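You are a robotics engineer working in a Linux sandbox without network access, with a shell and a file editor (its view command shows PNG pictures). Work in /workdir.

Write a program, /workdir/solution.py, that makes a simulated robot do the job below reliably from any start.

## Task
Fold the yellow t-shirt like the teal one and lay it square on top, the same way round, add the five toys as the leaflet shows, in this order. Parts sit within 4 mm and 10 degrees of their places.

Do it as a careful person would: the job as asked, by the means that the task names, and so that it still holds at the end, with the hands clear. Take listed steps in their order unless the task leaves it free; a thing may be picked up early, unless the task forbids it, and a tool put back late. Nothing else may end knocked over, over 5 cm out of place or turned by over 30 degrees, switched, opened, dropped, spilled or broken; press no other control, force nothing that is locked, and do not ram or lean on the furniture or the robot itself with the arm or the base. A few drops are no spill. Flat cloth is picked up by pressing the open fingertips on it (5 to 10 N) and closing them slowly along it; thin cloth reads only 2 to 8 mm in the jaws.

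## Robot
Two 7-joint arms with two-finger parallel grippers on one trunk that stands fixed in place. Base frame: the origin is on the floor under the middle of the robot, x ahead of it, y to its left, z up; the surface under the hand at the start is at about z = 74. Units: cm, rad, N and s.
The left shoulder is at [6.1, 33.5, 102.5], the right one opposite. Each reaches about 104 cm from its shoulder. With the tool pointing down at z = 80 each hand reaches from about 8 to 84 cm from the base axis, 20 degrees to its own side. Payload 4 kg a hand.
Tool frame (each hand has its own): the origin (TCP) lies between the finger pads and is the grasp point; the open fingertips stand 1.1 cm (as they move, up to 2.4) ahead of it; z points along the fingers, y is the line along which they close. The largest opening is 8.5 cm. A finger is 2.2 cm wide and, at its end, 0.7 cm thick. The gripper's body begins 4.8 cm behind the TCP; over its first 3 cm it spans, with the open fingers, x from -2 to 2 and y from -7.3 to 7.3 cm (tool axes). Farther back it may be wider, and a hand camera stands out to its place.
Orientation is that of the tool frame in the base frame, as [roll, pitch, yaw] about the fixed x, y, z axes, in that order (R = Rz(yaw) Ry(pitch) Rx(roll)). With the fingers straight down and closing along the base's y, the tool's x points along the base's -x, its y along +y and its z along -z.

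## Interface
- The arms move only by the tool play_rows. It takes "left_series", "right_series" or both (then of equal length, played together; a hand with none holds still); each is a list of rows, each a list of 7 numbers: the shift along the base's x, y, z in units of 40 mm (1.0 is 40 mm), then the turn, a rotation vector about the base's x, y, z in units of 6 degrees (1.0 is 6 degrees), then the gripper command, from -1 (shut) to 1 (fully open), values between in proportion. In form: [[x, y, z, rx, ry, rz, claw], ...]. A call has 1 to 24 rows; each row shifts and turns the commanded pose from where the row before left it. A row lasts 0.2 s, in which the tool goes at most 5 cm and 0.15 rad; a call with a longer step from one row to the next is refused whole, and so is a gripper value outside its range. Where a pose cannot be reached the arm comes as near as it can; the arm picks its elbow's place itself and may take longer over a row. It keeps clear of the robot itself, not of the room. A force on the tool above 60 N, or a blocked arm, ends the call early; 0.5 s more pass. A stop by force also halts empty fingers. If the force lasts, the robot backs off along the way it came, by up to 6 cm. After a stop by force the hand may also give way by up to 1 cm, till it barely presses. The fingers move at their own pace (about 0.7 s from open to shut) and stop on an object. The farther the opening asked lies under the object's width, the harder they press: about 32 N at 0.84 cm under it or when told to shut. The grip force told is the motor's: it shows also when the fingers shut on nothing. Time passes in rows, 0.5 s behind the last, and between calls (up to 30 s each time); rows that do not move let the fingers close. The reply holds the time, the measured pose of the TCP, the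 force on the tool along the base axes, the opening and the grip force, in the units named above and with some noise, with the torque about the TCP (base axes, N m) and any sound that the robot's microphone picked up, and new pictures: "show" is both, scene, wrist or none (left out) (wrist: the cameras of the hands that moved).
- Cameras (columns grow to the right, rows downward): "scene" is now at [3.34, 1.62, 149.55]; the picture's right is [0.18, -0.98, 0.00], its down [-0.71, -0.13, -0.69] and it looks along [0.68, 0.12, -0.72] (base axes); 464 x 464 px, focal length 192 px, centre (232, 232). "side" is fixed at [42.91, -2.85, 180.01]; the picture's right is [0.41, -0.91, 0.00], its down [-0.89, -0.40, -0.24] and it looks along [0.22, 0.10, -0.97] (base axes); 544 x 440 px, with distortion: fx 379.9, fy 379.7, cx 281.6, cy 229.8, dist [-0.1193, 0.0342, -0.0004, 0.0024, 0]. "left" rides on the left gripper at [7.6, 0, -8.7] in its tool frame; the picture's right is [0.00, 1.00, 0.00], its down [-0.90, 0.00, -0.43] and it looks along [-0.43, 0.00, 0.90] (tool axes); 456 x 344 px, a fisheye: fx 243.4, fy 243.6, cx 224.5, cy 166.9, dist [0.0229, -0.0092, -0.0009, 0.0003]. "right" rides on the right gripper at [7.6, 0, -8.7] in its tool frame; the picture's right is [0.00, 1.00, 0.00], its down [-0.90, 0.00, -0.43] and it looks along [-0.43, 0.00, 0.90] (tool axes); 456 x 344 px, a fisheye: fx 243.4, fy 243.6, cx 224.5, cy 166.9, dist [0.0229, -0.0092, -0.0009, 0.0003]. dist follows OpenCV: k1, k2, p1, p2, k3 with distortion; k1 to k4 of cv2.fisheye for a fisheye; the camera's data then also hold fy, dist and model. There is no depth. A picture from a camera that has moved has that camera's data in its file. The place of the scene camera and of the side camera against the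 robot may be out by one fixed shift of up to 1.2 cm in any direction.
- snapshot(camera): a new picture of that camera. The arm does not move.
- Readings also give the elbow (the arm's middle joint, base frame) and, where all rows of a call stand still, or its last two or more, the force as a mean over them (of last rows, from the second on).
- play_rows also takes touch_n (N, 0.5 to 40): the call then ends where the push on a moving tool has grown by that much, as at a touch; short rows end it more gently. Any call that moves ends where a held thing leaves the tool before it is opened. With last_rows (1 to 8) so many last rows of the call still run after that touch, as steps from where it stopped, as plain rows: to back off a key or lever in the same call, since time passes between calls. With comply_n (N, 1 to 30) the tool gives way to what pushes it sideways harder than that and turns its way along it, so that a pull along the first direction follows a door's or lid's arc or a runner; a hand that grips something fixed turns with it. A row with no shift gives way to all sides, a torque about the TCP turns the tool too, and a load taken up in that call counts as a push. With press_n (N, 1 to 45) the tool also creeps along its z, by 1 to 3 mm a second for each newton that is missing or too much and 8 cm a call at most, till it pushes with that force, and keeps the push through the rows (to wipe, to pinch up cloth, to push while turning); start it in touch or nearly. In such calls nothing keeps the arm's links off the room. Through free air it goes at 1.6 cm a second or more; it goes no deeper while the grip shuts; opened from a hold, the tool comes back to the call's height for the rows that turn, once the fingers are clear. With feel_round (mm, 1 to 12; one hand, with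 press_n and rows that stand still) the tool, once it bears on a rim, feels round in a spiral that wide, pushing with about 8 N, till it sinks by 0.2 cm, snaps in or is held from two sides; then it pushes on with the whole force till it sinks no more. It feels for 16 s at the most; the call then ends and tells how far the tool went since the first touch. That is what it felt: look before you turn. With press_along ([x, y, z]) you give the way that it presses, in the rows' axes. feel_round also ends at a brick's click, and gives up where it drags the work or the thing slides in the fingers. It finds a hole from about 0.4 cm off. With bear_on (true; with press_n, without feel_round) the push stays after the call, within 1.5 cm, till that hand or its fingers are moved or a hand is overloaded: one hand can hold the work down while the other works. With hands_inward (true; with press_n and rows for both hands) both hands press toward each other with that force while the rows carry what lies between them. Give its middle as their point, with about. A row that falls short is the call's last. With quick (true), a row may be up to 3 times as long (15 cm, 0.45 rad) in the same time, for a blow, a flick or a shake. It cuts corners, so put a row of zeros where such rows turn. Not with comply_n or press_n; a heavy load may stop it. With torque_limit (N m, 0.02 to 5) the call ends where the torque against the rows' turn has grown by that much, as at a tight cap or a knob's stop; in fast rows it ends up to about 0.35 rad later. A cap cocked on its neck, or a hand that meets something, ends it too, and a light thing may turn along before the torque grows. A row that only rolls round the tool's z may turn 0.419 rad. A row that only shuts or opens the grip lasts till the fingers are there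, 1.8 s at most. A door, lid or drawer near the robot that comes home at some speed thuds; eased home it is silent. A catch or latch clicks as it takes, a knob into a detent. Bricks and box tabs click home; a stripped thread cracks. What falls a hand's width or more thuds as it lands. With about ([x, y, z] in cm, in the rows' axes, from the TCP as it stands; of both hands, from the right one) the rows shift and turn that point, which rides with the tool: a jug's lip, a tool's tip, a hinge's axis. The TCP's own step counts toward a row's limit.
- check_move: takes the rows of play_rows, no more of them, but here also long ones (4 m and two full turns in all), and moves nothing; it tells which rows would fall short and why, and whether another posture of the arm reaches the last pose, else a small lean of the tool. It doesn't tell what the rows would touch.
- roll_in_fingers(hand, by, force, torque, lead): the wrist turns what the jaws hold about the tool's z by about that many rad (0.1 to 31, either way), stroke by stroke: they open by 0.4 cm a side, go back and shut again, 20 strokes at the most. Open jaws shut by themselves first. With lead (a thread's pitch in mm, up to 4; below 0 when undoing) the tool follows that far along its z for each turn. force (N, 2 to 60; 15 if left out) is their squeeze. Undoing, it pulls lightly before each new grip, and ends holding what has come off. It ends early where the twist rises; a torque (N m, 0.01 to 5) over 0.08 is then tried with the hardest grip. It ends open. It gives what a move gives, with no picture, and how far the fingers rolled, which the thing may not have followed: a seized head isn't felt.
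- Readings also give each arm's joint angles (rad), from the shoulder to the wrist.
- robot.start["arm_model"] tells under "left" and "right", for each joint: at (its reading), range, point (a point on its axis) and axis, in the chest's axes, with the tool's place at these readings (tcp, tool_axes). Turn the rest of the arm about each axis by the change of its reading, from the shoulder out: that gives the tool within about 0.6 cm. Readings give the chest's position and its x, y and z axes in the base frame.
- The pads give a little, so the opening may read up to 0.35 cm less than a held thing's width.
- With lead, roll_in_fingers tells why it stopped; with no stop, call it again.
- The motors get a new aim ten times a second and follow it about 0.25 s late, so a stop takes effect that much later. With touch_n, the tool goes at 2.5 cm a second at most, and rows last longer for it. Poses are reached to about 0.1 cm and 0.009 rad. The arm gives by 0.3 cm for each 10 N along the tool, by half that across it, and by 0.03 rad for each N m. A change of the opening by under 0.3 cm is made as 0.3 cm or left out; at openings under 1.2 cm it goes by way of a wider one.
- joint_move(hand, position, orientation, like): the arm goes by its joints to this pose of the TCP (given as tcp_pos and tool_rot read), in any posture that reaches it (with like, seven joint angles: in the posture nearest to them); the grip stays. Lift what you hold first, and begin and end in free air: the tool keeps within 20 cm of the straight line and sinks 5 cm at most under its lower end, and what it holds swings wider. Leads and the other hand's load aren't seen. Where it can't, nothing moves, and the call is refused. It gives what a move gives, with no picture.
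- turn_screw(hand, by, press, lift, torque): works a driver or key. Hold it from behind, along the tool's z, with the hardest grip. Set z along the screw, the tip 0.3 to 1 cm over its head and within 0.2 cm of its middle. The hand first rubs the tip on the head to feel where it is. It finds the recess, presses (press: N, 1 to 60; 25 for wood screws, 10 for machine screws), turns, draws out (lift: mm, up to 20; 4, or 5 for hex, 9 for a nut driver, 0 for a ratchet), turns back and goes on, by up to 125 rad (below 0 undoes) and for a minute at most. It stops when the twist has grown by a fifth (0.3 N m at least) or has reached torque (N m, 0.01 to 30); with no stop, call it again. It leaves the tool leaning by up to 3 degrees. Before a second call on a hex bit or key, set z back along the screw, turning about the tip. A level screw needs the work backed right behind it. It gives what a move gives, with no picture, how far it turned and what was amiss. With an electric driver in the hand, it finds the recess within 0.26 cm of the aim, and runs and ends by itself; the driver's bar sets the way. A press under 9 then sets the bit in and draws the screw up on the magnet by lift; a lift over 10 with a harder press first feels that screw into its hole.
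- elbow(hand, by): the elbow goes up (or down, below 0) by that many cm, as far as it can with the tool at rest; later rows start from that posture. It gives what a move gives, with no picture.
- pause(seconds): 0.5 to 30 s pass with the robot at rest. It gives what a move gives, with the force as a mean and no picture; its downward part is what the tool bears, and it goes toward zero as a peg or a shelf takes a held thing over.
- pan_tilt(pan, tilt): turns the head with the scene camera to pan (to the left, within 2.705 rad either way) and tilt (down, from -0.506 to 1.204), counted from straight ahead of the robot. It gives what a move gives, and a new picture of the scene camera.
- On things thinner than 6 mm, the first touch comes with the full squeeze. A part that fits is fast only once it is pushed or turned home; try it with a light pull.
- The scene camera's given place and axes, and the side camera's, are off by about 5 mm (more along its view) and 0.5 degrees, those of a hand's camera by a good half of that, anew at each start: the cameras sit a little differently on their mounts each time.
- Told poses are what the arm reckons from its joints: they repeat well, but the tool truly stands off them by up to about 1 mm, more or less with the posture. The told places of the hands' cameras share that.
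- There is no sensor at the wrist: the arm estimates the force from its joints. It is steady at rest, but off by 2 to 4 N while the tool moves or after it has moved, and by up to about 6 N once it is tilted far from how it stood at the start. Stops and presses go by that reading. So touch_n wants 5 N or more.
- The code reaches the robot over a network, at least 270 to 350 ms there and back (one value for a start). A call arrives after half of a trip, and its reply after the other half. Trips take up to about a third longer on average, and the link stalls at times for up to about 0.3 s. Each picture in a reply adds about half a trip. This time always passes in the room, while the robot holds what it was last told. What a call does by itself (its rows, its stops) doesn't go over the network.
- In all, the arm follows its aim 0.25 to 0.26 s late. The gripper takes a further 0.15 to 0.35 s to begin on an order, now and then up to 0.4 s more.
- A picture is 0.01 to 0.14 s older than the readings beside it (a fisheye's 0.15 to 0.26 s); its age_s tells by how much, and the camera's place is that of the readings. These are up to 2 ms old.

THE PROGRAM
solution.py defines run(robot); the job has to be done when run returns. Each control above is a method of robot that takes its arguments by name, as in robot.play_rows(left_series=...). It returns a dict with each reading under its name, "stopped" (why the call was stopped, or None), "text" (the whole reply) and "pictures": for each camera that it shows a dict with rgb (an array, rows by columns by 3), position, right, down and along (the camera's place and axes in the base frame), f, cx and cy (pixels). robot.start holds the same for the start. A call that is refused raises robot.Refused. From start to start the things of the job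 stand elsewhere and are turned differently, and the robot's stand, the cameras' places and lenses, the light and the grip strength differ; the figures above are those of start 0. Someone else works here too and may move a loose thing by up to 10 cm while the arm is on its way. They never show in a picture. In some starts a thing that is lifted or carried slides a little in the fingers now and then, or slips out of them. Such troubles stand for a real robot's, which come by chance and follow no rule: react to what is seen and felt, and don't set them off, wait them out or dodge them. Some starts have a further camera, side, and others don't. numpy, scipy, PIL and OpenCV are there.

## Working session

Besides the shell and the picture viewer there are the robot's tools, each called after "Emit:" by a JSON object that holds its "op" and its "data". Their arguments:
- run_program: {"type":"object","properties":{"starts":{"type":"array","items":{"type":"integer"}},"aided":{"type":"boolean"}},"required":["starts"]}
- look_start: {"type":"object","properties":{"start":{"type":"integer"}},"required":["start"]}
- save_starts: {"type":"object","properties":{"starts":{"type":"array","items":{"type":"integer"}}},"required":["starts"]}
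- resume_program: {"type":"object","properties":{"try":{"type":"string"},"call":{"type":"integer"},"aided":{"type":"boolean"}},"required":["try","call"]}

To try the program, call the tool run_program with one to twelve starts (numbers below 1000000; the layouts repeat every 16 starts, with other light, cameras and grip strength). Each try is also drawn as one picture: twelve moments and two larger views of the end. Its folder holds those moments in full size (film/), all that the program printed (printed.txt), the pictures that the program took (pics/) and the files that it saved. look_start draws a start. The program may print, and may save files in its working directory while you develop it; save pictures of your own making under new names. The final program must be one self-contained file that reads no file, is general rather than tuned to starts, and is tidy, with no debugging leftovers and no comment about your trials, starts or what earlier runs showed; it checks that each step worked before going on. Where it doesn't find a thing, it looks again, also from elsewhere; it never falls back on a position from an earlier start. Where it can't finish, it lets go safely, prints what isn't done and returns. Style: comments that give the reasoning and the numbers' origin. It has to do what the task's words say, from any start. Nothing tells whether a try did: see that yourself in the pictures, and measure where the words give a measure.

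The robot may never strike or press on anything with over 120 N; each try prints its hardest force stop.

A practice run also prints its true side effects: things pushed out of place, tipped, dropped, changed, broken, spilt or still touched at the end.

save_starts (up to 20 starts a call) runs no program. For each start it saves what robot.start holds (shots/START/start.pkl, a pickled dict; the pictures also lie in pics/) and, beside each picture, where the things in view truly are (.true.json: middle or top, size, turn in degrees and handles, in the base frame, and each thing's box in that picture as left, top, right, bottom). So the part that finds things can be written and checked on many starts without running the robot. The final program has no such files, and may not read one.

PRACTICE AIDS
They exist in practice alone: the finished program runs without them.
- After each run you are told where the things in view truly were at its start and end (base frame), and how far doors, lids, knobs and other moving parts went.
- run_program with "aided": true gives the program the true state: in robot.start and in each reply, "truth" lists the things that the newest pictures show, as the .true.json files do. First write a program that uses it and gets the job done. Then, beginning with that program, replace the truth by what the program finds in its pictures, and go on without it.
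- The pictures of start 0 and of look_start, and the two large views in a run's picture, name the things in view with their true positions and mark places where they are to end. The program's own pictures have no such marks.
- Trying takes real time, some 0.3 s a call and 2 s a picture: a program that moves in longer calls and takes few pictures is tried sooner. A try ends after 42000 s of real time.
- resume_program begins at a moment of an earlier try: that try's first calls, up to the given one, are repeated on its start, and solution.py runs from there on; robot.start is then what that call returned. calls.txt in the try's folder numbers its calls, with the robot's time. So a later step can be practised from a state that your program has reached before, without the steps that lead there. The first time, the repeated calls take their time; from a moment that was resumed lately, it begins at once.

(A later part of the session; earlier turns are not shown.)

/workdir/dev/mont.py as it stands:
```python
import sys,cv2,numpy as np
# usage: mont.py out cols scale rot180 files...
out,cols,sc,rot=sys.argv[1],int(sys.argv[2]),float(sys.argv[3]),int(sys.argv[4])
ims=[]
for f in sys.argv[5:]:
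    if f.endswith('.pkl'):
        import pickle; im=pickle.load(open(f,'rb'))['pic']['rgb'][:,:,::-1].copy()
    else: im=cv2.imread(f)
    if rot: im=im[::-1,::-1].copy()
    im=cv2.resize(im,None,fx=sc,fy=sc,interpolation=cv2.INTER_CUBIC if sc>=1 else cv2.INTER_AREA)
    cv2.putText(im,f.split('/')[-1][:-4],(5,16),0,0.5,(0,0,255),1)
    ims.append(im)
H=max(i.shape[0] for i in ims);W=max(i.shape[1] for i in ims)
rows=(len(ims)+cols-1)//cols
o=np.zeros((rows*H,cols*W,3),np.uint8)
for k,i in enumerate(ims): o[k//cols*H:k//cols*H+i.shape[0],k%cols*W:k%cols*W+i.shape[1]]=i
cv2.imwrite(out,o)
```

Emit:
{"op": "run_program", "data": {"starts": [1,3,0,5,6,7,8,11,12,13,14,15], "aided": true}}

```text
start 1: the program ran to its end; ended at 649 s after 266 calls; force stops 0; side effects: gift tray was pushed out of place; picture: runs/014_start1/film.png
truly, at the start (base frame, cm): yellow t-shirt middle [68.3, 42.2, 74.2], its own corners (two of the hem, then the upper outer ends) [[48.4, 21.8, 74.2], [42.6, 54.6, 74.2], [75.2, 69.1, 74.3], [84.0, 19.4, 74.3]], the middle of its top edge [88.3, 45.8, 74.2], 100% lying open; bubble bottle middle [49.7, -26.0, 78.6], turned -110.0 degrees; kaleidoscope middle [56.4, -28.3, 79.2], turned 142.0 degrees; dough tub middle [55.9, -39.9, 77.3], turned -31.0 degrees; sidewalk chalk middle [44.0, -27.5, 78.5], turned -125.0 degrees; bead tube middle [39.0, -38.1, 77.9], turned -78.0 degrees; folded teal t-shirt middle [54.9, -2.3, 75.4], turned -90.0 degrees; gift tray middle [55.0, -5.5, 75.8], turned -90.0 degrees
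truly, at the end (base frame, cm): yellow t-shirt middle [68.3, 42.2, 74.2], its own corners (two of the hem, then the upper outer ends) [[48.4, 21.8, 74.2], [42.6, 54.6, 74.2], [75.2, 69.1, 74.3], [84.0, 19.4, 74.3]], the middle of its top edge [88.3, 45.8, 74.2], 100% lying open; bubble bottle middle [62.5, -34.1, 79.0], turned -53.0 degrees; kaleidoscope middle [67.0, -30.9, 79.6], turned 167.0 degrees; dough tub middle [55.9, -39.9, 77.3], turned -31.0 degrees; sidewalk chalk middle [44.7, -30.3, 78.5], turned -159.0 degrees; bead tube middle [39.0, -38.1, 77.9], turned -78.0 degrees; smoke stack middle [74.0, -64.5, 75.5], turned -90.0 degrees; engine cab middle [75.0, -72.5, 76.3], turned -98.0 degrees; engine boiler middle [67.0, -71.8, 76.7], turned -84.0 degrees; blue wagon middle [84.0, -71.9, 75.5], turned -94.0 degrees; gift tray middle [65.4, -17.5, 75.8], turned -58.0 degrees; folded teal t-shirt middle [63.8, -14.8, 75.4], turned -59.0 degrees; purple wagon middle [80.5, -86.4, 75.5], turned -87.0 degrees; gift tray leaflet middle [94.9, -11.4, 87.3], turned -86.0 degrees
FAILED a move fell short (out of reach)

start 3: the program ran to its end; ended at 658 s after 319 calls; force stops 0; side effects: none; picture: runs/014_start3/film.png
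truly, at the start (base frame, cm): yellow t-shirt middle [67.3, 39.9, 74.2], its own corners (two of the hem, then the upper outer ends) [[45.5, 21.4, 74.2], [42.9, 54.6, 74.2], [76.8, 65.9, 74.3], [80.7, 15.6, 74.3]], the middle of its top edge [87.5, 41.5, 74.2], 100% lying open; bubble bottle middle [60.3, -37.1, 78.6], turned 83.0 degrees; kaleidoscope middle [53.8, -25.4, 79.2], turned -126.0 degrees; dough tub middle [47.9, -36.4, 77.3], turned -126.0 degrees; sidewalk chalk middle [60.3, -25.9, 78.5], turned -13.0 degrees; bead tube middle [43.6, -27.5, 77.9], turned -107.0 degrees; folded teal t-shirt middle [54.9, -2.3, 75.4], turned -90.0 degrees; smoke stack middle [74.0, -64.5, 75.5], turned -90.0 degrees; gift tray middle [55.0, -5.5, 75.8], turned -90.0 degrees; engine boiler middle [67.0, -71.8, 76.7], turned -84.0 degrees; engine cab middle [75.0, -72.5, 76.3], turned -98.0 degrees
truly, at the end (base frame, cm): yellow t-shirt middle [67.3, 39.9, 74.2], its own corners (two of the hem, then the upper outer ends) [[45.5, 21.4, 74.2], [42.9, 54.6, 74.2], [76.8, 65.9, 74.3], [80.7, 15.6, 74.3]], the middle of its top edge [87.5, 41.5, 74.2], 100% lying open; bubble bottle middle [44.1, -19.4, 79.0], turned 85.0 degrees; kaleidoscope middle [53.8, -25.4, 79.2], turned -126.0 degrees; dough tub middle [47.9, -36.4, 77.3], turned -126.0 degrees; sidewalk chalk middle [60.3, -25.9, 78.5], turned -13.0 degrees; bead tube middle [43.6, -27.5, 77.9], turned -107.0 degrees; gift tray middle [54.7, -6.5, 75.8], turned -87.0 degrees; folded teal t-shirt middle [54.5, -3.1, 75.4], turned -88.0 degrees
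FAILED the bubble bottle would not go into its hole

start 0: the program ran to its end; ended at 775 s after 327 calls; force stops 0; side effects: gift tray was pushed out of place; picture: runs/014_start0/film.png
truly, at the start (base frame, cm): yellow t-shirt middle [77.9, 41.2, 74.2], its own corners (two of the hem, then the upper outer ends) [[54.2, 25.4, 74.2], [55.4, 58.7, 74.2], [90.2, 66.0, 74.3], [88.5, 15.6, 74.3]], the middle of its top edge [98.1, 40.5, 74.2], 100% lying open; bubble bottle middle [62.8, -26.8, 78.6], turned 46.0 degrees; kaleidoscope middle [76.6, -32.7, 79.2], turned 96.0 degrees; dough tub middle [51.0, -34.8, 77.3], turned 103.0 degrees; sidewalk chalk middle [72.3, -27.2, 78.5], turned -17.0 degrees; bead tube middle [64.9, -35.9, 77.9], turned -39.0 degrees; folded teal t-shirt middle [64.9, -2.3, 75.4], turned -90.0 degrees; gift tray middle [65.0, -5.5, 75.8], turned -90.0 degrees
truly, at the end (base frame, cm): yellow t-shirt middle [77.9, 41.2, 74.2], its own corners (two of the hem, then the upper outer ends) [[54.2, 25.4, 74.2], [55.4, 58.7, 74.2], [90.2, 66.0, 74.3], [88.5, 15.6, 74.3]], the middle of its top edge [98.1, 40.5, 74.2], 100% lying open; bubble bottle middle [61.1, -39.1, 78.1], turned 66.0 degrees; kaleidoscope middle [78.7, -34.7, 79.2], turned 116.0 degrees; dough tub middle [49.0, -39.2, 77.3], turned 29.0 degrees; sidewalk chalk middle [76.5, -36.6, 78.5], turned 22.0 degrees; bead tube middle [70.1, -44.0, 77.9], turned -8.0 degrees; gift tray middle [61.1, -27.8, 75.8], turned -45.0 degrees; folded teal t-shirt middle [58.2, -24.4, 75.4], turned -51.0 degrees; smoke stack middle [84.0, -64.5, 75.5], turned -90.0 degrees; engine boiler middle [77.0, -71.8, 76.7], turned -84.0 degrees; engine cab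 middle [85.0, -72.5, 76.3], turned -98.0 degrees
FAILED the bubble bottle would not go into its hole

start 5: the program ran to its end; ended at 689 s after 319 calls; force stops 0; side effects: none; picture: runs/014_start5/film.png
truly, at the start (base frame, cm): yellow t-shirt middle [72.8, 36.1, 74.2], its own corners (two of the hem, then the upper outer ends) [[50.2, 18.8, 74.2], [49.1, 52.0, 74.2], [83.5, 61.7, 74.3], [85.1, 11.3, 74.3]], the middle of its top edge [93.1, 36.8, 74.2], 100% lying open; bubble bottle middle [75.5, -45.8, 78.6], turned 70.0 degrees; kaleidoscope middle [46.2, -46.8, 79.2], turned 7.0 degrees; dough tub middle [58.5, -46.2, 77.3], turned 87.0 degrees; sidewalk chalk middle [54.5, -39.2, 78.5], turned -77.0 degrees; bead tube middle [73.0, -38.0, 77.9], turned 54.0 degrees; folded teal t-shirt middle [59.9, -12.3, 75.4], turned -90.0 degrees; gift tray middle [60.0, -15.5, 75.8], turned -90.0 degrees
truly, at the end (base frame, cm): yellow t-shirt middle [72.8, 36.1, 74.2], its own corners (two of the hem, then the upper outer ends) [[50.2, 18.8, 74.2], [49.1, 52.0, 74.2], [83.5, 61.7, 74.3], [85.1, 11.3, 74.3]], the middle of its top edge [93.1, 36.8, 74.2], 100% lying open; bubble bottle middle [48.8, -27.6, 79.0], turned -27.0 degrees; kaleidoscope middle [46.2, -46.8, 79.2], turned 7.0 degrees; dough tub middle [58.5, -46.2, 77.3], turned 87.0 degrees; sidewalk chalk middle [54.5, -39.2, 78.5], turned -77.0 degrees; bead tube middle [73.0, -38.0, 77.9], turned 54.0 degrees; gift tray middle [60.0, -15.4, 75.8], turned -90.0 degrees; folded teal t-shirt middle [59.9, -12.2, 75.4], turned -91.0 degrees; gift tray leaflet middle [90.3, -21.0, 87.3], turned -92.0 degrees
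FAILED the bubble bottle would not go into its hole

start 6: the program ran to its end; ended at 682 s after 320 calls; force stops 0; side effects: none; picture: runs/014_start6/film.png
truly, at the start (base frame, cm): yellow t-shirt middle [72.9, 40.0, 74.2], its own corners (two of the hem, then the upper outer ends) [[53.6, 19.0, 74.2], [46.9, 51.6, 74.2], [79.0, 67.0, 74.3], [89.2, 17.5, 74.3]], the middle of its top edge [92.7, 44.0, 74.2], 100% lying open; bubble bottle middle [69.4, -32.5, 78.6], turned -29.0 degrees; kaleidoscope middle [54.0, -36.0, 79.2], turned 122.0 degrees; dough tub middle [45.6, -32.4, 77.3], turned -59.0 degrees; sidewalk chalk middle [61.5, -30.1, 78.5], turned -133.0 degrees; bead tube middle [66.4, -40.9, 77.9], turned -54.0 degrees; gift tray middle [60.0, -10.5, 75.8], turned -90.0 degrees; folded teal t-shirt middle [59.9, -7.3, 75.4], turned -90.0 degrees; gift tray leaflet middle [89.8, -19.9, 87.3], turned -84.0 degrees
truly, at the end (base frame, cm): yellow t-shirt middle [72.9, 40.0, 74.2], its own corners (two of the hem, then the upper outer ends) [[53.6, 19.0, 74.2], [46.9, 51.6, 74.2], [79.0, 67.0, 74.3], [89.2, 17.5, 74.3]], the middle of its top edge [92.7, 44.0, 74.2], 100% lying open; bubble bottle middle [48.6, -22.2, 79.0], turned -100.0 degrees; kaleidoscope middle [54.0, -36.0, 79.2], turned 122.0 degrees; dough tub middle [45.6, -32.4, 77.3], turned -59.0 degrees; sidewalk chalk middle [61.5, -30.1, 78.5], turned -133.0 degrees; bead tube middle [66.4, -40.9, 77.9], turned -54.0 degrees; gift tray middle [60.1, -10.1, 75.8], turned -91.0 degrees; folded teal t-shirt middle [60.0, -7.0, 75.4], turned -91.0 degrees; gift tray leaflet middle [89.8, -19.9, 87.3], turned -84.0 degrees
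FAILED the bubble bottle would not go into its hole

start 7: the program ran to its end; ended at 739 s after 329 calls; force stops 0; side effects: none; picture: runs/014_start7/film.png
truly, at the start (base frame, cm): yellow t-shirt middle [67.6, 33.2, 74.2], its own corners (two of the hem, then the upper outer ends) [[45.0, 15.9, 74.2], [44.0, 49.2, 74.2], [78.3, 58.8, 74.3], [79.8, 8.4, 74.3]], the middle of its top edge [87.9, 33.9, 74.2], 100% lying open; bubble bottle middle [54.6, -42.5, 78.6], turned 127.0 degrees; kaleidoscope middle [58.4, -35.6, 79.2], turned 28.0 degrees; dough tub middle [60.9, -50.2, 77.3], turned -94.0 degrees; sidewalk chalk middle [44.7, -46.5, 78.5], turned -154.0 degrees; bead tube middle [77.0, -47.9, 77.9], turned -77.0 degrees; folded teal t-shirt middle [59.9, -12.3, 75.4], turned -90.0 degrees; gift tray middle [60.0, -15.5, 75.8], turned -90.0 degrees; smoke stack middle [79.0, -74.5, 75.5], turned -90.0 degrees
truly, at the end (base frame, cm): yellow t-shirt middle [67.6, 33.2, 74.2], its own corners (two of the hem, then the upper outer ends) [[45.0, 15.9, 74.2], [44.0, 49.2, 74.2], [78.3, 58.8, 74.3], [79.8, 8.4, 74.3]], the middle of its top edge [87.9, 33.9, 74.2], 100% lying open; bubble bottle middle [50.1, -27.3, 79.0], turned 94.0 degrees; kaleidoscope middle [58.4, -35.6, 79.2], turned 28.0 degrees; dough tub middle [60.9, -50.2, 77.3], turned -94.0 degrees; sidewalk chalk middle [44.7, -46.5, 78.5], turned -154.0 degrees; bead tube middle [77.0, -47.9, 77.9], turned -77.0 degrees; gift tray middle [62.1, -16.0, 75.8], turned -94.0 degrees; folded teal t-shirt middle [62.2, -12.8, 75.4], turned -95.0 degrees
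FAILED the bubble bottle would not go into its hole

start 8: the program ran to its end; ended at 681 s after 309 calls; force stops 0; side effects: none; picture: runs/014_start8/film.png
truly, at the start (base frame, cm): yellow t-shirt middle [66.7, 29.1, 74.2], its own corners (two of the hem, then the upper outer ends) [[42.9, 13.4, 74.2], [44.3, 46.7, 74.2], [79.2, 53.8, 74.3], [77.1, 3.4, 74.3]], the middle of its top edge [87.0, 28.3, 74.2], 100% lying open; bubble bottle middle [53.3, -46.8, 78.6], turned 110.0 degrees; kaleidoscope middle [63.5, -40.4, 79.2], turned -35.0 degrees; dough tub middle [65.3, -48.2, 77.3], turned 132.0 degrees; sidewalk chalk middle [65.1, -34.8, 78.5], turned 180.0 degrees; bead tube middle [46.2, -48.8, 77.9], turned 55.0 degrees; folded teal t-shirt middle [59.9, -12.3, 75.4], turned -90.0 degrees; gift tray middle [60.0, -15.5, 75.8], turned -90.0 degrees; smoke stack middle [79.0, -74.5, 75.5], turned -90.0 degrees; engine boiler middle [72.0, -81.8, 76.7], turned -84.0 degrees
truly, at the end (base frame, cm): yellow t-shirt middle [66.7, 29.1, 74.2], its own corners (two of the hem, then the upper outer ends) [[42.9, 13.4, 74.2], [44.3, 46.7, 74.2], [79.2, 53.8, 74.3], [77.1, 3.4, 74.3]], the middle of its top edge [87.0, 28.3, 74.2], 100% lying open; bubble bottle middle [49.5, -26.8, 79.0], turned 116.0 degrees; kaleidoscope middle [63.5, -40.4, 79.2], turned -35.0 degrees; dough tub middle [65.3, -48.2, 77.3], turned 132.0 degrees; sidewalk chalk middle [65.1, -34.8, 78.5], turned 180.0 degrees; bead tube middle [46.2, -48.8, 77.9], turned 55.0 degrees; gift tray middle [60.9, -15.0, 75.8], turned -91.0 degrees; folded teal t-shirt middle [60.8, -11.8, 75.4], turned -92.0 degrees; gift tray leaflet middle [93.2, -23.7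, 87.3], turned -86.0 degrees
FAILED the bubble bottle would not go into its hole

start 11: the program ran to its end; ended at 651 s after 319 calls; force stops 0; side effects: none; picture: runs/014_start11/film.png
truly, at the start (base frame, cm): yellow t-shirt middle [75.4, 28.4, 74.2], its own corners (two of the hem, then the upper outer ends) [[51.4, 13.0, 74.2], [53.1, 46.2, 74.2], [88.2, 53.0, 74.3], [85.6, 2.6, 74.3]], the middle of its top edge [95.7, 27.3, 74.2], 100% lying open; bubble bottle middle [51.1, -45.7, 78.6], turned -57.0 degrees; kaleidoscope middle [71.0, -46.6, 79.2], turned 56.0 degrees; dough tub middle [60.4, -43.6, 77.3], turned -53.0 degrees; sidewalk chalk middle [50.8, -52.1, 78.5], turned -1.0 degrees; bead tube middle [67.7, -55.6, 77.9], turned 83.0 degrees; folded teal t-shirt middle [64.9, -17.3, 75.4], turned -90.0 degrees; gift tray middle [65.0, -20.5, 75.8], turned -90.0 degrees
truly, at the end (base frame, cm): yellow t-shirt middle [75.4, 28.4, 74.2], its own corners (two of the hem, then the upper outer ends) [[51.4, 13.0, 74.2], [53.1, 46.2, 74.2], [88.2, 53.0, 74.3], [85.6, 2.6, 74.3]], the middle of its top edge [95.7, 27.3, 74.2], 100% lying open; bubble bottle middle [54.2, -33.6, 79.0], turned -25.0 degrees; kaleidoscope middle [71.0, -46.6, 79.2], turned 56.0 degrees; dough tub middle [60.4, -43.6, 77.3], turned -53.0 degrees; sidewalk chalk middle [50.8, -52.1, 78.5], turned -1.0 degrees; bead tube middle [67.7, -55.6, 77.9], turned 83.0 degrees; gift tray middle [65.0, -20.9, 75.8], turned -89.0 degrees; folded teal t-shirt middle [64.8, -17.7, 75.4], turned -89.0 degrees; gift tray leaflet middle [97.3, -28.3, 87.3], turned -74.0 degrees
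FAILED the bubble bottle would not go into its hole

start 12: the program ran to its end; ended at 716 s after 321 calls; force stops 0; side effects: none; picture: runs/014_start12/film.png
truly, at the start (base frame, cm): yellow t-shirt middle [56.4, 43.8, 74.2], its own corners (two of the hem, then the upper outer ends) [[32.2, 28.7, 74.2], [34.4, 61.9, 74.2], [69.5, 68.2, 74.3], [66.2, 17.9, 74.3]], the middle of its top edge [76.6, 42.4, 74.2], 100% lying open; bubble bottle middle [36.9, -30.4, 78.6], turned 52.0 degrees; kaleidoscope middle [43.7, -30.7, 79.2], turned -13.0 degrees; dough tub middle [63.3, -26.4, 77.3], turned -156.0 degrees; sidewalk chalk middle [59.1, -33.3, 78.5], turned 97.0 degrees; bead tube middle [53.4, -26.1, 77.9], turned -117.0 degrees; folded teal t-shirt middle [49.9, -2.3, 75.4], turned -90.0 degrees; gift tray middle [50.0, -5.5, 75.8], turned -90.0 degrees
truly, at the end (base frame, cm): yellow t-shirt middle [56.4, 43.8, 74.2], its own corners (two of the hem, then the upper outer ends) [[32.2, 28.7, 74.2], [34.4, 61.9, 74.2], [69.5, 68.2, 74.3], [66.2, 17.9, 74.3]], the middle of its top edge [76.6, 42.4, 74.2], 100% lying open; bubble bottle middle [38.5, -19.0, 79.0], turned 7.0 degrees; kaleidoscope middle [43.7, -30.7, 79.2], turned -13.0 degrees; dough tub middle [63.3, -26.4, 77.3], turned -156.0 degrees; sidewalk chalk middle [59.1, -33.3, 78.5], turned 97.0 degrees; bead tube middle [53.4, -26.1, 77.9], turned -117.0 degrees; gift tray middle [49.4, -6.5, 75.8], turned -89.0 degrees; folded teal t-shirt middle [49.3, -3.2, 75.4], turned -90.0 degrees; gift tray leaflet middle [83.8, -14.6, 87.3], turned -102.0 degrees
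FAILED the bubble bottle would not go into its hole

start 13: the program ran to its end; ended at 715 s after 320 calls; force stops 0; side effects: none; picture: runs/014_start13/film.png
truly, at the start (base frame, cm): yellow t-shirt middle [59.9, 46.6, 74.2], its own corners (two of the hem, then the upper outer ends) [[37.0, 29.6, 74.2], [36.5, 62.9, 74.2], [71.0, 72.0, 74.3], [71.7, 21.6, 74.3]], the middle of its top edge [80.2, 46.9, 74.2], 100% lying open; bubble bottle middle [72.1, -35.1, 78.6], turned -16.0 degrees; kaleidoscope middle [52.8, -26.3, 79.2], turned -175.0 degrees; dough tub middle [38.7, -28.2, 77.3], turned -15.0 degrees; sidewalk chalk middle [35.4, -34.0, 78.5], turned 68.0 degrees; bead tube middle [59.8, -30.8, 77.9], turned 9.0 degrees; folded teal t-shirt middle [49.9, 2.7, 75.4], turned -90.0 degrees; gift tray middle [50.0, -0.5, 75.8], turned -90.0 degrees; gift tray leaflet middle [82.0, -7.7, 87.3], turned -108.0 degrees
truly, at the end (base frame, cm): yellow t-shirt middle [59.9, 46.6, 74.2], its own corners (two of the hem, then the upper outer ends) [[37.0, 29.6, 74.2], [36.5, 62.9, 74.2], [71.0, 72.0, 74.3], [71.7, 21.6, 74.3]], the middle of its top edge [80.2, 46.9, 74.2], 100% lying open; bubble bottle middle [39.1, -12.4, 79.0], turned -28.0 degrees; kaleidoscope middle [52.8, -26.3, 79.2], turned -175.0 degrees; dough tub middle [38.7, -28.2, 77.3], turned -15.0 degrees; sidewalk chalk middle [35.4, -34.0, 78.5], turned 68.0 degrees; bead tube middle [59.8, -30.8, 77.9], turned 9.0 degrees; gift tray middle [50.2, -0.3, 75.8], turned -90.0 degrees; folded teal t-shirt middle [50.1, 2.9, 75.4], turned -90.0 degrees; gift tray leaflet middle [82.0, -7.7, 87.3], turned -108.0 degrees
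FAILED the bubble bottle would not go into its hole

start 14: the program ran to its end; ended at 768 s after 328 calls; force stops 0; side effects: none; picture: runs/014_start14/film.png
truly, at the start (base frame, cm): yellow t-shirt middle [58.8, 33.3, 74.2], its own corners (two of the hem, then the upper outer ends) [[38.1, 13.7, 74.2], [33.6, 46.6, 74.2], [66.7, 59.9, 74.3], [73.6, 9.9, 74.3]], the middle of its top edge [78.9, 36.1, 74.2], 100% lying open; bubble bottle middle [58.5, -50.2, 78.6], turned -57.0 degrees; kaleidoscope middle [61.1, -36.0, 79.2], turned -2.0 degrees; dough tub middle [41.4, -36.5, 77.3], turned 140.0 degrees; sidewalk chalk middle [34.9, -37.6, 78.5], turned 15.0 degrees; bead tube middle [50.1, -44.8, 77.9], turned 120.0 degrees; folded teal t-shirt middle [49.9, -12.3, 75.4], turned -90.0 degrees; smoke stack middle [69.0, -74.5, 75.5], turned -90.0 degrees; gift tray middle [50.0, -15.5, 75.8], turned -90.0 degrees; engine boiler middle [62.0, -81.8, 76.7], turned -84.0 degrees; gift tray leaflet middle [82.6, -24.2, 87.3], turned -99.0 degrees; engine cab middle [70.0, -82.5, 76.3], turned -98.0 degrees
truly, at the end (base frame, cm): yellow t-shirt middle [58.8, 33.3, 74.2], its own corners (two of the hem, then the upper outer ends) [[38.1, 13.7, 74.2], [33.6, 46.6, 74.2], [66.7, 59.9, 74.3], [73.6, 9.9, 74.3]], the middle of its top edge [78.9, 36.1, 74.2], 100% lying open; bubble bottle middle [37.5, -22.6, 79.0], turned -166.0 degrees; kaleidoscope middle [61.1, -36.0, 79.2], turned -2.0 degrees; dough tub middle [41.4, -36.5, 77.3], turned 140.0 degrees; sidewalk chalk middle [34.9, -37.6, 78.5], turned 15.0 degrees; bead tube middle [50.1, -44.8, 77.9], turned 120.0 degrees; gift tray middle [49.8, -11.5, 75.8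], turned -96.0 degrees; folded teal t-shirt middle [50.0, -8.3, 75.4], turned -97.0 degrees; gift tray leaflet middle [82.6, -24.2, 87.3], turned -99.0 degrees
FAILED the bubble bottle would not go into its hole

start 15: the program ran to its end; ended at 788 s after 332 calls; force stops 0; side effects: gift tray was pushed out of place; picture: runs/014_start15/film.png
truly, at the start (base frame, cm): yellow t-shirt middle [64.4, 29.7, 74.2], its own corners (two of the hem, then the upper outer ends) [[43.2, 10.6, 74.2], [39.6, 43.7, 74.2], [73.1, 56.0, 74.3], [78.5, 5.9, 74.3]], the middle of its top edge [84.6, 31.9, 74.2], 100% lying open; bubble bottle middle [48.7, -44.6, 78.6], turned 177.0 degrees; kaleidoscope middle [68.2, -49.3, 79.2], turned 10.0 degrees; dough tub middle [41.5, -48.0, 77.3], turned 76.0 degrees; sidewalk chalk middle [71.7, -43.6, 78.5], turned 67.0 degrees; bead tube middle [57.5, -47.8, 77.9], turned -150.0 degrees; folded teal t-shirt middle [54.9, -17.3, 75.4], turned -90.0 degrees; gift tray middle [55.0, -20.5, 75.8], turned -90.0 degrees
truly, at the end (base frame, cm): yellow t-shirt middle [64.4, 29.7, 74.2], its own corners (two of the hem, then the upper outer ends) [[43.2, 10.6, 74.2], [39.6, 43.7, 74.2], [73.1, 56.0, 74.3], [78.5, 5.9, 74.3]], the middle of its top edge [84.6, 31.9, 74.2], 100% lying open; bubble bottle middle [47.6, -41.5, 79.0], turned 135.0 degrees; kaleidoscope middle [68.2, -49.3, 79.2], turned 10.0 degrees; dough tub middle [41.5, -48.0, 77.3], turned 76.0 degrees; sidewalk chalk middle [71.7, -43.6, 78.5], turned 67.0 degrees; bead tube middle [57.5, -47.8, 77.9], turned -150.0 degrees; gift tray middle [55.8, -27.1, 75.8], turned -77.0 degrees; folded teal t-shirt middle [55.0, -24.1,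 75.4], turned -78.0 degrees; gift tray leaflet middle [88.1, -30.3, 87.3], turned -82.0 degrees
FAILED the bubble bottle would not go into its hole
```

```bash
cd /workdir; grep -v TRUTH runs/014_start13/log.txt | head -60 | cut -c1-220; for k in 1 3 0 5 6 7 8 11 12 13 14 15; do echo == $k; grep -m1 calibrate runs/014_start$k/log.txt; grep "seated bubble" runs/014_start$k/log.txt | sed -n 2p;  grep -m2 -E "^  (in|felt)" runs/014_start$k/log.txt | cut -c1-150; done
```

```text
locate [37.33 46.03 74.  ] -0.05 0.9 [49.99  2.   74.  ] 0.01 0.68
pile [49.74  3.   74.  ] 0.01 0.76
calibrate [-0.1  -0.09  0.13] [0.62 0.56 0.61] [ 49.83 -12.71  73.98  49.86 -12.73  74.    49.83 -12.79  74.02] [-0.15, 0.02, -0.12]
block [ 49.82 -12.74  74.  ] -0.15 0.63
  seated bubble bottle [0.   0.31 0.  ] [ 566.16 2449.91 2215.78]
  seated kaleidoscope [0. 0. 0.] [ 558.38 1996.65 2145.45]
  seated dough tub [0. 0. 0.] [ 112.43 1616.43 2008.14]
  seated chalk [0. 0. 0.] [ 442.27 1309.7  1699.84]
  seated bead tube [0.  0.4 0. ] [ 439.71 2455.27 2158.82]
  pose bubble bottle [ 71.9  -35.12  78.6 ] [0. 0. 1.] 0.79
  pose kaleidoscope [ 52.58 -26.29  79.25] [0. 0. 1.] 0.85
  pose dough tub [ 38.42 -28.24  77.3 ] [0. 0. 1.] 0.62
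  pose chalk [ 35.04 -33.94  78.5 ] [0. 0. 1.] 0.73
  pose bead tube [ 59.67 -30.79  77.9 ] [0. 0. 1.] 0.83
  close bubble bottle [ 71.92 -35.02  78.6 ] [0. 0. 1.] 0.73
  grasp [ 71.92 -35.02  80.2 ] [180. -15.  15.] 2.83
  grip t=72.2 real=188 l [ 44.6  39.2 101.6] 8.51 0.0 r [ 71.8 -35.   80.2] 3.07 20.7
  way 1.11 [ 71.84 -34.99  92.47] [ 50.2  -32.51  92.47] [ 38.55 -12.71  92.47]
  aim [ 38.55 -12.71  84.97] [ 38.66 -12.65  84.96]
  stopped stopped in row 10 (right hand): the force on the tool changed by as much as was asked; the commanded pose now lies on the row's line, as far along as the tool got
  in 0.19 t=84.7 real=233 l [ 44.6  39.2 101.6] 8.51 0.0 r [ 38.6 -12.7  80.6] 3.07 20.3
block [ 49.86 -12.73  74.  ] -0.2 0.61
  seated bubble bottle [0.41 0.82 0.  ] [1379.11 2657.39 2238.86]
  seated kaleidoscope [0. 0. 0.] [ 552.31 1989.83 2166.94]
  seated dough tub [0. 0. 0.] [  94.45 1651.97 2015.97]
  seated chalk [0. 0. 0.] [ 439.17 1293.78 1693.  ]
  seated bead tube [0.  0.4 0. ] [ 418.7  2483.88 2158.35]
  pose bubble bottle [ 38.48 -12.6   78.6 ] [0. 0. 1.] 0.57
  pose kaleidoscope [ 52.6  -26.27  79.25] [0. 0. 1.] 0.85
  pose dough tub [ 38.45 -28.23  77.3 ] [0. 0. 1.] 0.63
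  pose chalk [ 35.05 -33.95  78.5 ] [0. 0. 1.] 0.72
  pose bead tube [ 59.67 -30.76  77.9 ] [0. 0. 1.] 0.84
  close bubble bottle [ 38.53 -12.72  78.6 ] [0. 0. 1.] 0.54
  grasp [ 38.53 -12.72  80.2 ] [180. -15.   0.] 0.66
  grip t=118.5 real=327 l [ 44.6  39.2 101.6] 8.51 0.1 r [ 38.6 -12.8  80.2] 3.07 20.9
  way 0.0 [ 38.57 -12.77  84.97] [ 38.63 -12.73  84.97] [ 38.7  -12.69  84.97]
  aim [ 38.7  -12.69  84.97] [ 38.69 -12.67  85.  ]
  in -0.07 t=125.0 real=346 l [ 44.6  39.2 101.6] 8.51 0.0 r [ 38.7 -12.7  80.3] 3.07 20.1
block [ 49.84 -12.71  74.  ] -0.12 0.61
  seated bubble bottle [0.41 0.78 0.  ] [1370.35 2558.51 2201.27]
  seated kaleidoscope [0. 0. 0.] [ 561.25 1994.92 2170.07]
  seated dough tub [0. 0. 0.] [ 102.99 1637.69 2009.94]
  seated chalk [0. 0. 0.] [ 459.87 1290.22 1702.03]
  seated bead tube [0.  0.4 0. ] [ 428.43 2441.19 2154.53]
  pose bubble bottle [ 38.56 -12.55  78.6 ] [0. 0. 1.] 0.55
  pose kaleidoscope [ 52.58 -26.28  79.25] [0. 0. 1.] 0.85
  pose dough tub [ 38.43 -28.24  77.3 ] [0. 0. 1.] 0.63
  pose chalk [ 35.05 -33.95  78.5 ] [0. 0. 1.] 0.71
  pose bead tube [ 59.68 -30.79  77.9 ] [0. 0. 1.] 0.84
  close bubble bottle [ 38.69 -12.66  78.6 ] [0. 0. 1.] 0.53
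  grasp [ 38.69 -12.66  80.2 ] [180. -15.   0.] 0.67
  grip t=158.0 real=423 l [ 44.6  39.2 101.6] 8.51 0.1 r [ 38.6 -12.7  80.2] 3.07 19.7
  way 0.0 [ 38.64 -12.68  84.97] [ 38.61 -12.68  84.97] [ 38.59 -12.68  84.97]
  aim [ 38.59 -12.68  84.97] [ 38.62 -12.71  85.02]
  in -0.11 t=164.5 real=441 l [ 44.6  39.2 101.6] 8.51 0.1 r [ 38.6 -12.7  80.3] 3.07 20.4
block [ 49.83 -12.71  74.  ] -0.19 0.6
  seated bubble bottle [0.39 0.8  0.  ] [1369.97 2616.16 2225.19]
  seated kaleidoscope [0. 0. 0.] [ 572.64 1995.18 2162.01]
  seated dough tub [0. 0. 0.] [ 106.25 1730.68 2016.68]
  seated chalk [0. 0. 0.] [ 458.51 1287.71 1698.98]
== 1
calibrate [-0.1   0.23 -0.47] [0.79 0.74 0.78] [ 55.18 -17.8   73.97  55.17 -17.81  74.01  55.15 -17.79  74.03] [-0.01, 0.09, -0.05]
  seated bubble bottle [0.49 0.78 0.  ] [1437.47 2564.33 2197.81]
  in 0.21 t=74.4 real=189 l [ 49.6  34.  101.7] 8.53 0.0 r [ 44.1 -17.7  80.7] 3.13 13.4
  in -0.04 t=113.1 real=287 l [ 49.6  34.  101.7] 8.53 0.0 r [ 44.1 -17.7  80.5] 3.13 14.8
== 3
calibrate [-0.32 -0.01  0.31] [0.68 0.63 0.67] [ 55.09 -17.89  74.02  55.12 -17.9   74.02  55.09 -17.96  73.97] [-0.21, -0.1, -0.29]
  seated bubble bottle [0.37 0.77 0.  ] [1276.84 2446.21 2150.4 ]
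  in 0.19 t=78.0 real=193 l [ 49.6  34.1 101.7] 8.5 0.1 r [ 44.  -17.9  80.6] 3.08 16.8
  in -0.08 t=115.1 real=284 l [ 49.6  34.1 101.7] 8.5 0.1 r [ 43.9 -17.9  80.4] 3.08 17.8
== 0
calibrate [-0.25 -0.26 -0.08] [0.65 0.58 0.63] [ 65.19 -17.62  73.95  65.19 -17.65  73.98  65.16 -17.65  74.07] [-0.04, -0.09, -0.15]
  seated bubble bottle [0.44 0.82 0.  ] [1394.26 2657.99 2253.04]
  in 0.19 t=75.8 real=201 l [ 59.8  34.2 101.6] 8.52 0.0 r [ 54.  -17.7  80.6] 3.12 12.5
  in 0.37 t=116.6 real=306 l [ 59.8  34.2 101.6] 8.52 0.2 r [ 54.  -17.7  80.8] 3.12 12.0
== 5
calibrate [ 0.1  -0.02 -0.19] [0.65 0.61 0.61] [ 60.13 -27.78  74.01  60.12 -27.78  74.    60.11 -27.77  74.  ] [-0.08, 0.06, 0.03]
  seated bubble bottle [0.41 0.77 0.  ] [1422.23 2456.27 2192.94]
  in 0.29 t=77.3 real=210 l [ 54.8  24.  101.6] 8.53 0.0 r [ 48.9 -27.8  80.8] 3.08 16.6
  in -0.06 t=118.1 real=317 l [ 54.8  24.  101.6] 8.53 0.0 r [ 48.8 -27.8  80.5] 3.08 15.5
== 6
calibrate [-0.22  0.41  0.19] [0.76 0.72 0.74] [ 59.94 -22.65  74.05  59.92 -22.66  73.96  59.9  -22.62  74.  ] [0.28, 0.15, 0.16]
  seated bubble bottle [0.29 0.79 0.  ] [1321.16 2581.96 2180.6 ]
  in 0.18 t=78.3 real=205 l [ 54.1  29.2 101.6] 8.51 0.0 r [ 48.7 -22.7  80.6] 3.14 13.3
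  in -0.05 t=118.5 real=310 l [ 54.1  29.2 101.6] 8.51 0.0 r [ 48.8 -22.7  80.3] 3.14 10.8
== 7
calibrate [ 0.12 -0.05 -0.21] [0.81 0.72 0.77] [ 60.07 -27.95  73.92  60.06 -27.97  74.03  60.05 -27.95  74.05] [-0.14, -0.22, -0.32]
  seated bubble bottle [0.45 0.81 0.  ] [1423.81 2538.91 2209.44]
  in 0.20 t=70.8 real=186 l [ 54.8  23.6 101.7] 8.51 0.0 r [ 48.9 -27.8  80.6] 3.07 22.5
  in 2.23 t=107.5 real=299 l [ 54.8  23.6 101.7] 8.51 0.2 r [ 48.8 -27.9  82.8] 3.07 22.7
== 8
calibrate [-0.11 -0.02 -0.08] [0.7  0.65 0.68] [ 59.96 -27.62  73.94  59.98 -27.64  74.02  59.95 -27.68  74.04] [-0.07, 0.05, -0.12]
  seated bubble bottle [0.4  0.77 0.  ] [1401.47 2626.99 2242.03]
  in 0.19 t=73.5 real=198 l [ 54.6  24.2 101.6] 8.53 0.0 r [ 48.7 -27.6  80.6] 3.13 20.9
  in 0.36 t=112.7 real=293 l [ 54.6  24.2 101.6] 8.53 0.1 r [ 48.8 -27.6  80.9] 3.13 18.9
== 11
calibrate [ 0.17 -0.13  0.01] [0.78 0.71 0.75] [ 64.93 -32.85  74.01  64.95 -32.87  74.    64.91 -32.91  73.99] [-0.01, 0.01, -0.18]
  seated bubble bottle [0.49 0.79 0.  ] [1416.   2444.71 2185.9 ]
  in 0.22 t=70.9 real=177 l [ 59.8  18.7 101.7] 8.51 0.0 r [ 53.8 -32.9  80.6] 3.07 20.1
  in -0.03 t=108.0 real=272 l [ 59.8  18.7 101.7] 8.51 0.1 r [ 53.7 -32.8  80.4] 3.07 18.4
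== 12
calibrate [-0.16  0.01 -0.31] [0.77 0.71 0.76] [ 49.77 -17.78  73.98  49.78 -17.78  74.03  49.79 -17.78  73.99] [0.39, 0.42, 0.39]
  seated bubble bottle [0.45 0.79 0.  ] [1423.68 2568.27 2204.39]
  in 0.18 t=79.5 real=212 l [ 44.   33.9 101.6] 8.53 0.0 r [ 38.6 -17.9  80.6] 3.12 11.5
  in -0.03 t=119.2 real=316 l [ 44.   33.9 101.6] 8.53 0.1 r [ 38.5 -17.9  80.5] 3.12 11.5
== 13
calibrate [-0.1  -0.09  0.13] [0.62 0.56 0.61] [ 49.83 -12.71  73.98  49.86 -12.73  74.    49.83 -12.79  74.02] [-0.15, 0.02, -0.12]
  seated bubble bottle [0.41 0.82 0.  ] [1379.11 2657.39 2238.86]
  in 0.19 t=84.7 real=233 l [ 44.6  39.2 101.6] 8.51 0.0 r [ 38.6 -12.7  80.6] 3.07 20.3
  in -0.07 t=125.0 real=346 l [ 44.6  39.2 101.6] 8.51 0.0 r [ 38.7 -12.7  80.3] 3.07 20.1
== 14
calibrate [ 0.24 -0.32 -0.47] [0.79 0.69 0.76] [ 50.17 -27.81  73.99  50.11 -27.81  73.96  50.14 -27.69  74.05] [0.35, 0.18, 0.2]
  seated bubble bottle [0.   0.28 0.  ] [ 773.88 1738.65 1952.49]
  in 4.54 t=79.7 real=211 l [ 45.1  23.6 101.7] 8.53 0.1 r [ 39.1 -27.9  85. ] 3.03 10.5
  felt []
== 15
calibrate [ 0.   -0.42 -0.5 ] [0.83 0.72 0.78] [ 54.84 -32.78  74.02  54.83 -32.78  73.99  54.82 -32.77  74.  ] [0.25, -0.07, 0.01]
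  seated bubble bottle [0.36 0.78 0.  ] [1460.02 2728.91 2285.85]
  in 0.19 t=76.9 real=189 l [ 49.8  18.9 101.6] 8.53 0.2 r [ 43.7 -32.8  80.6] 3.13 13.5
  in 4.64 t=116.2 real=284 l [ 49.8  18.9 101.6] 8.53 0.1 r [ 43.6 -32.8  85.2] 3.04 12.6
```

```bash
cd /workdir; r=runs/014_start13; python3 dev/mont.py view/a.png 3 1.3 0 $r/s005* $r/s006* $r/s007* $r/s010* $r/s011* $r/s012* $r/s008* $r/s009* $r/s013*
```

```text
(no output)
```

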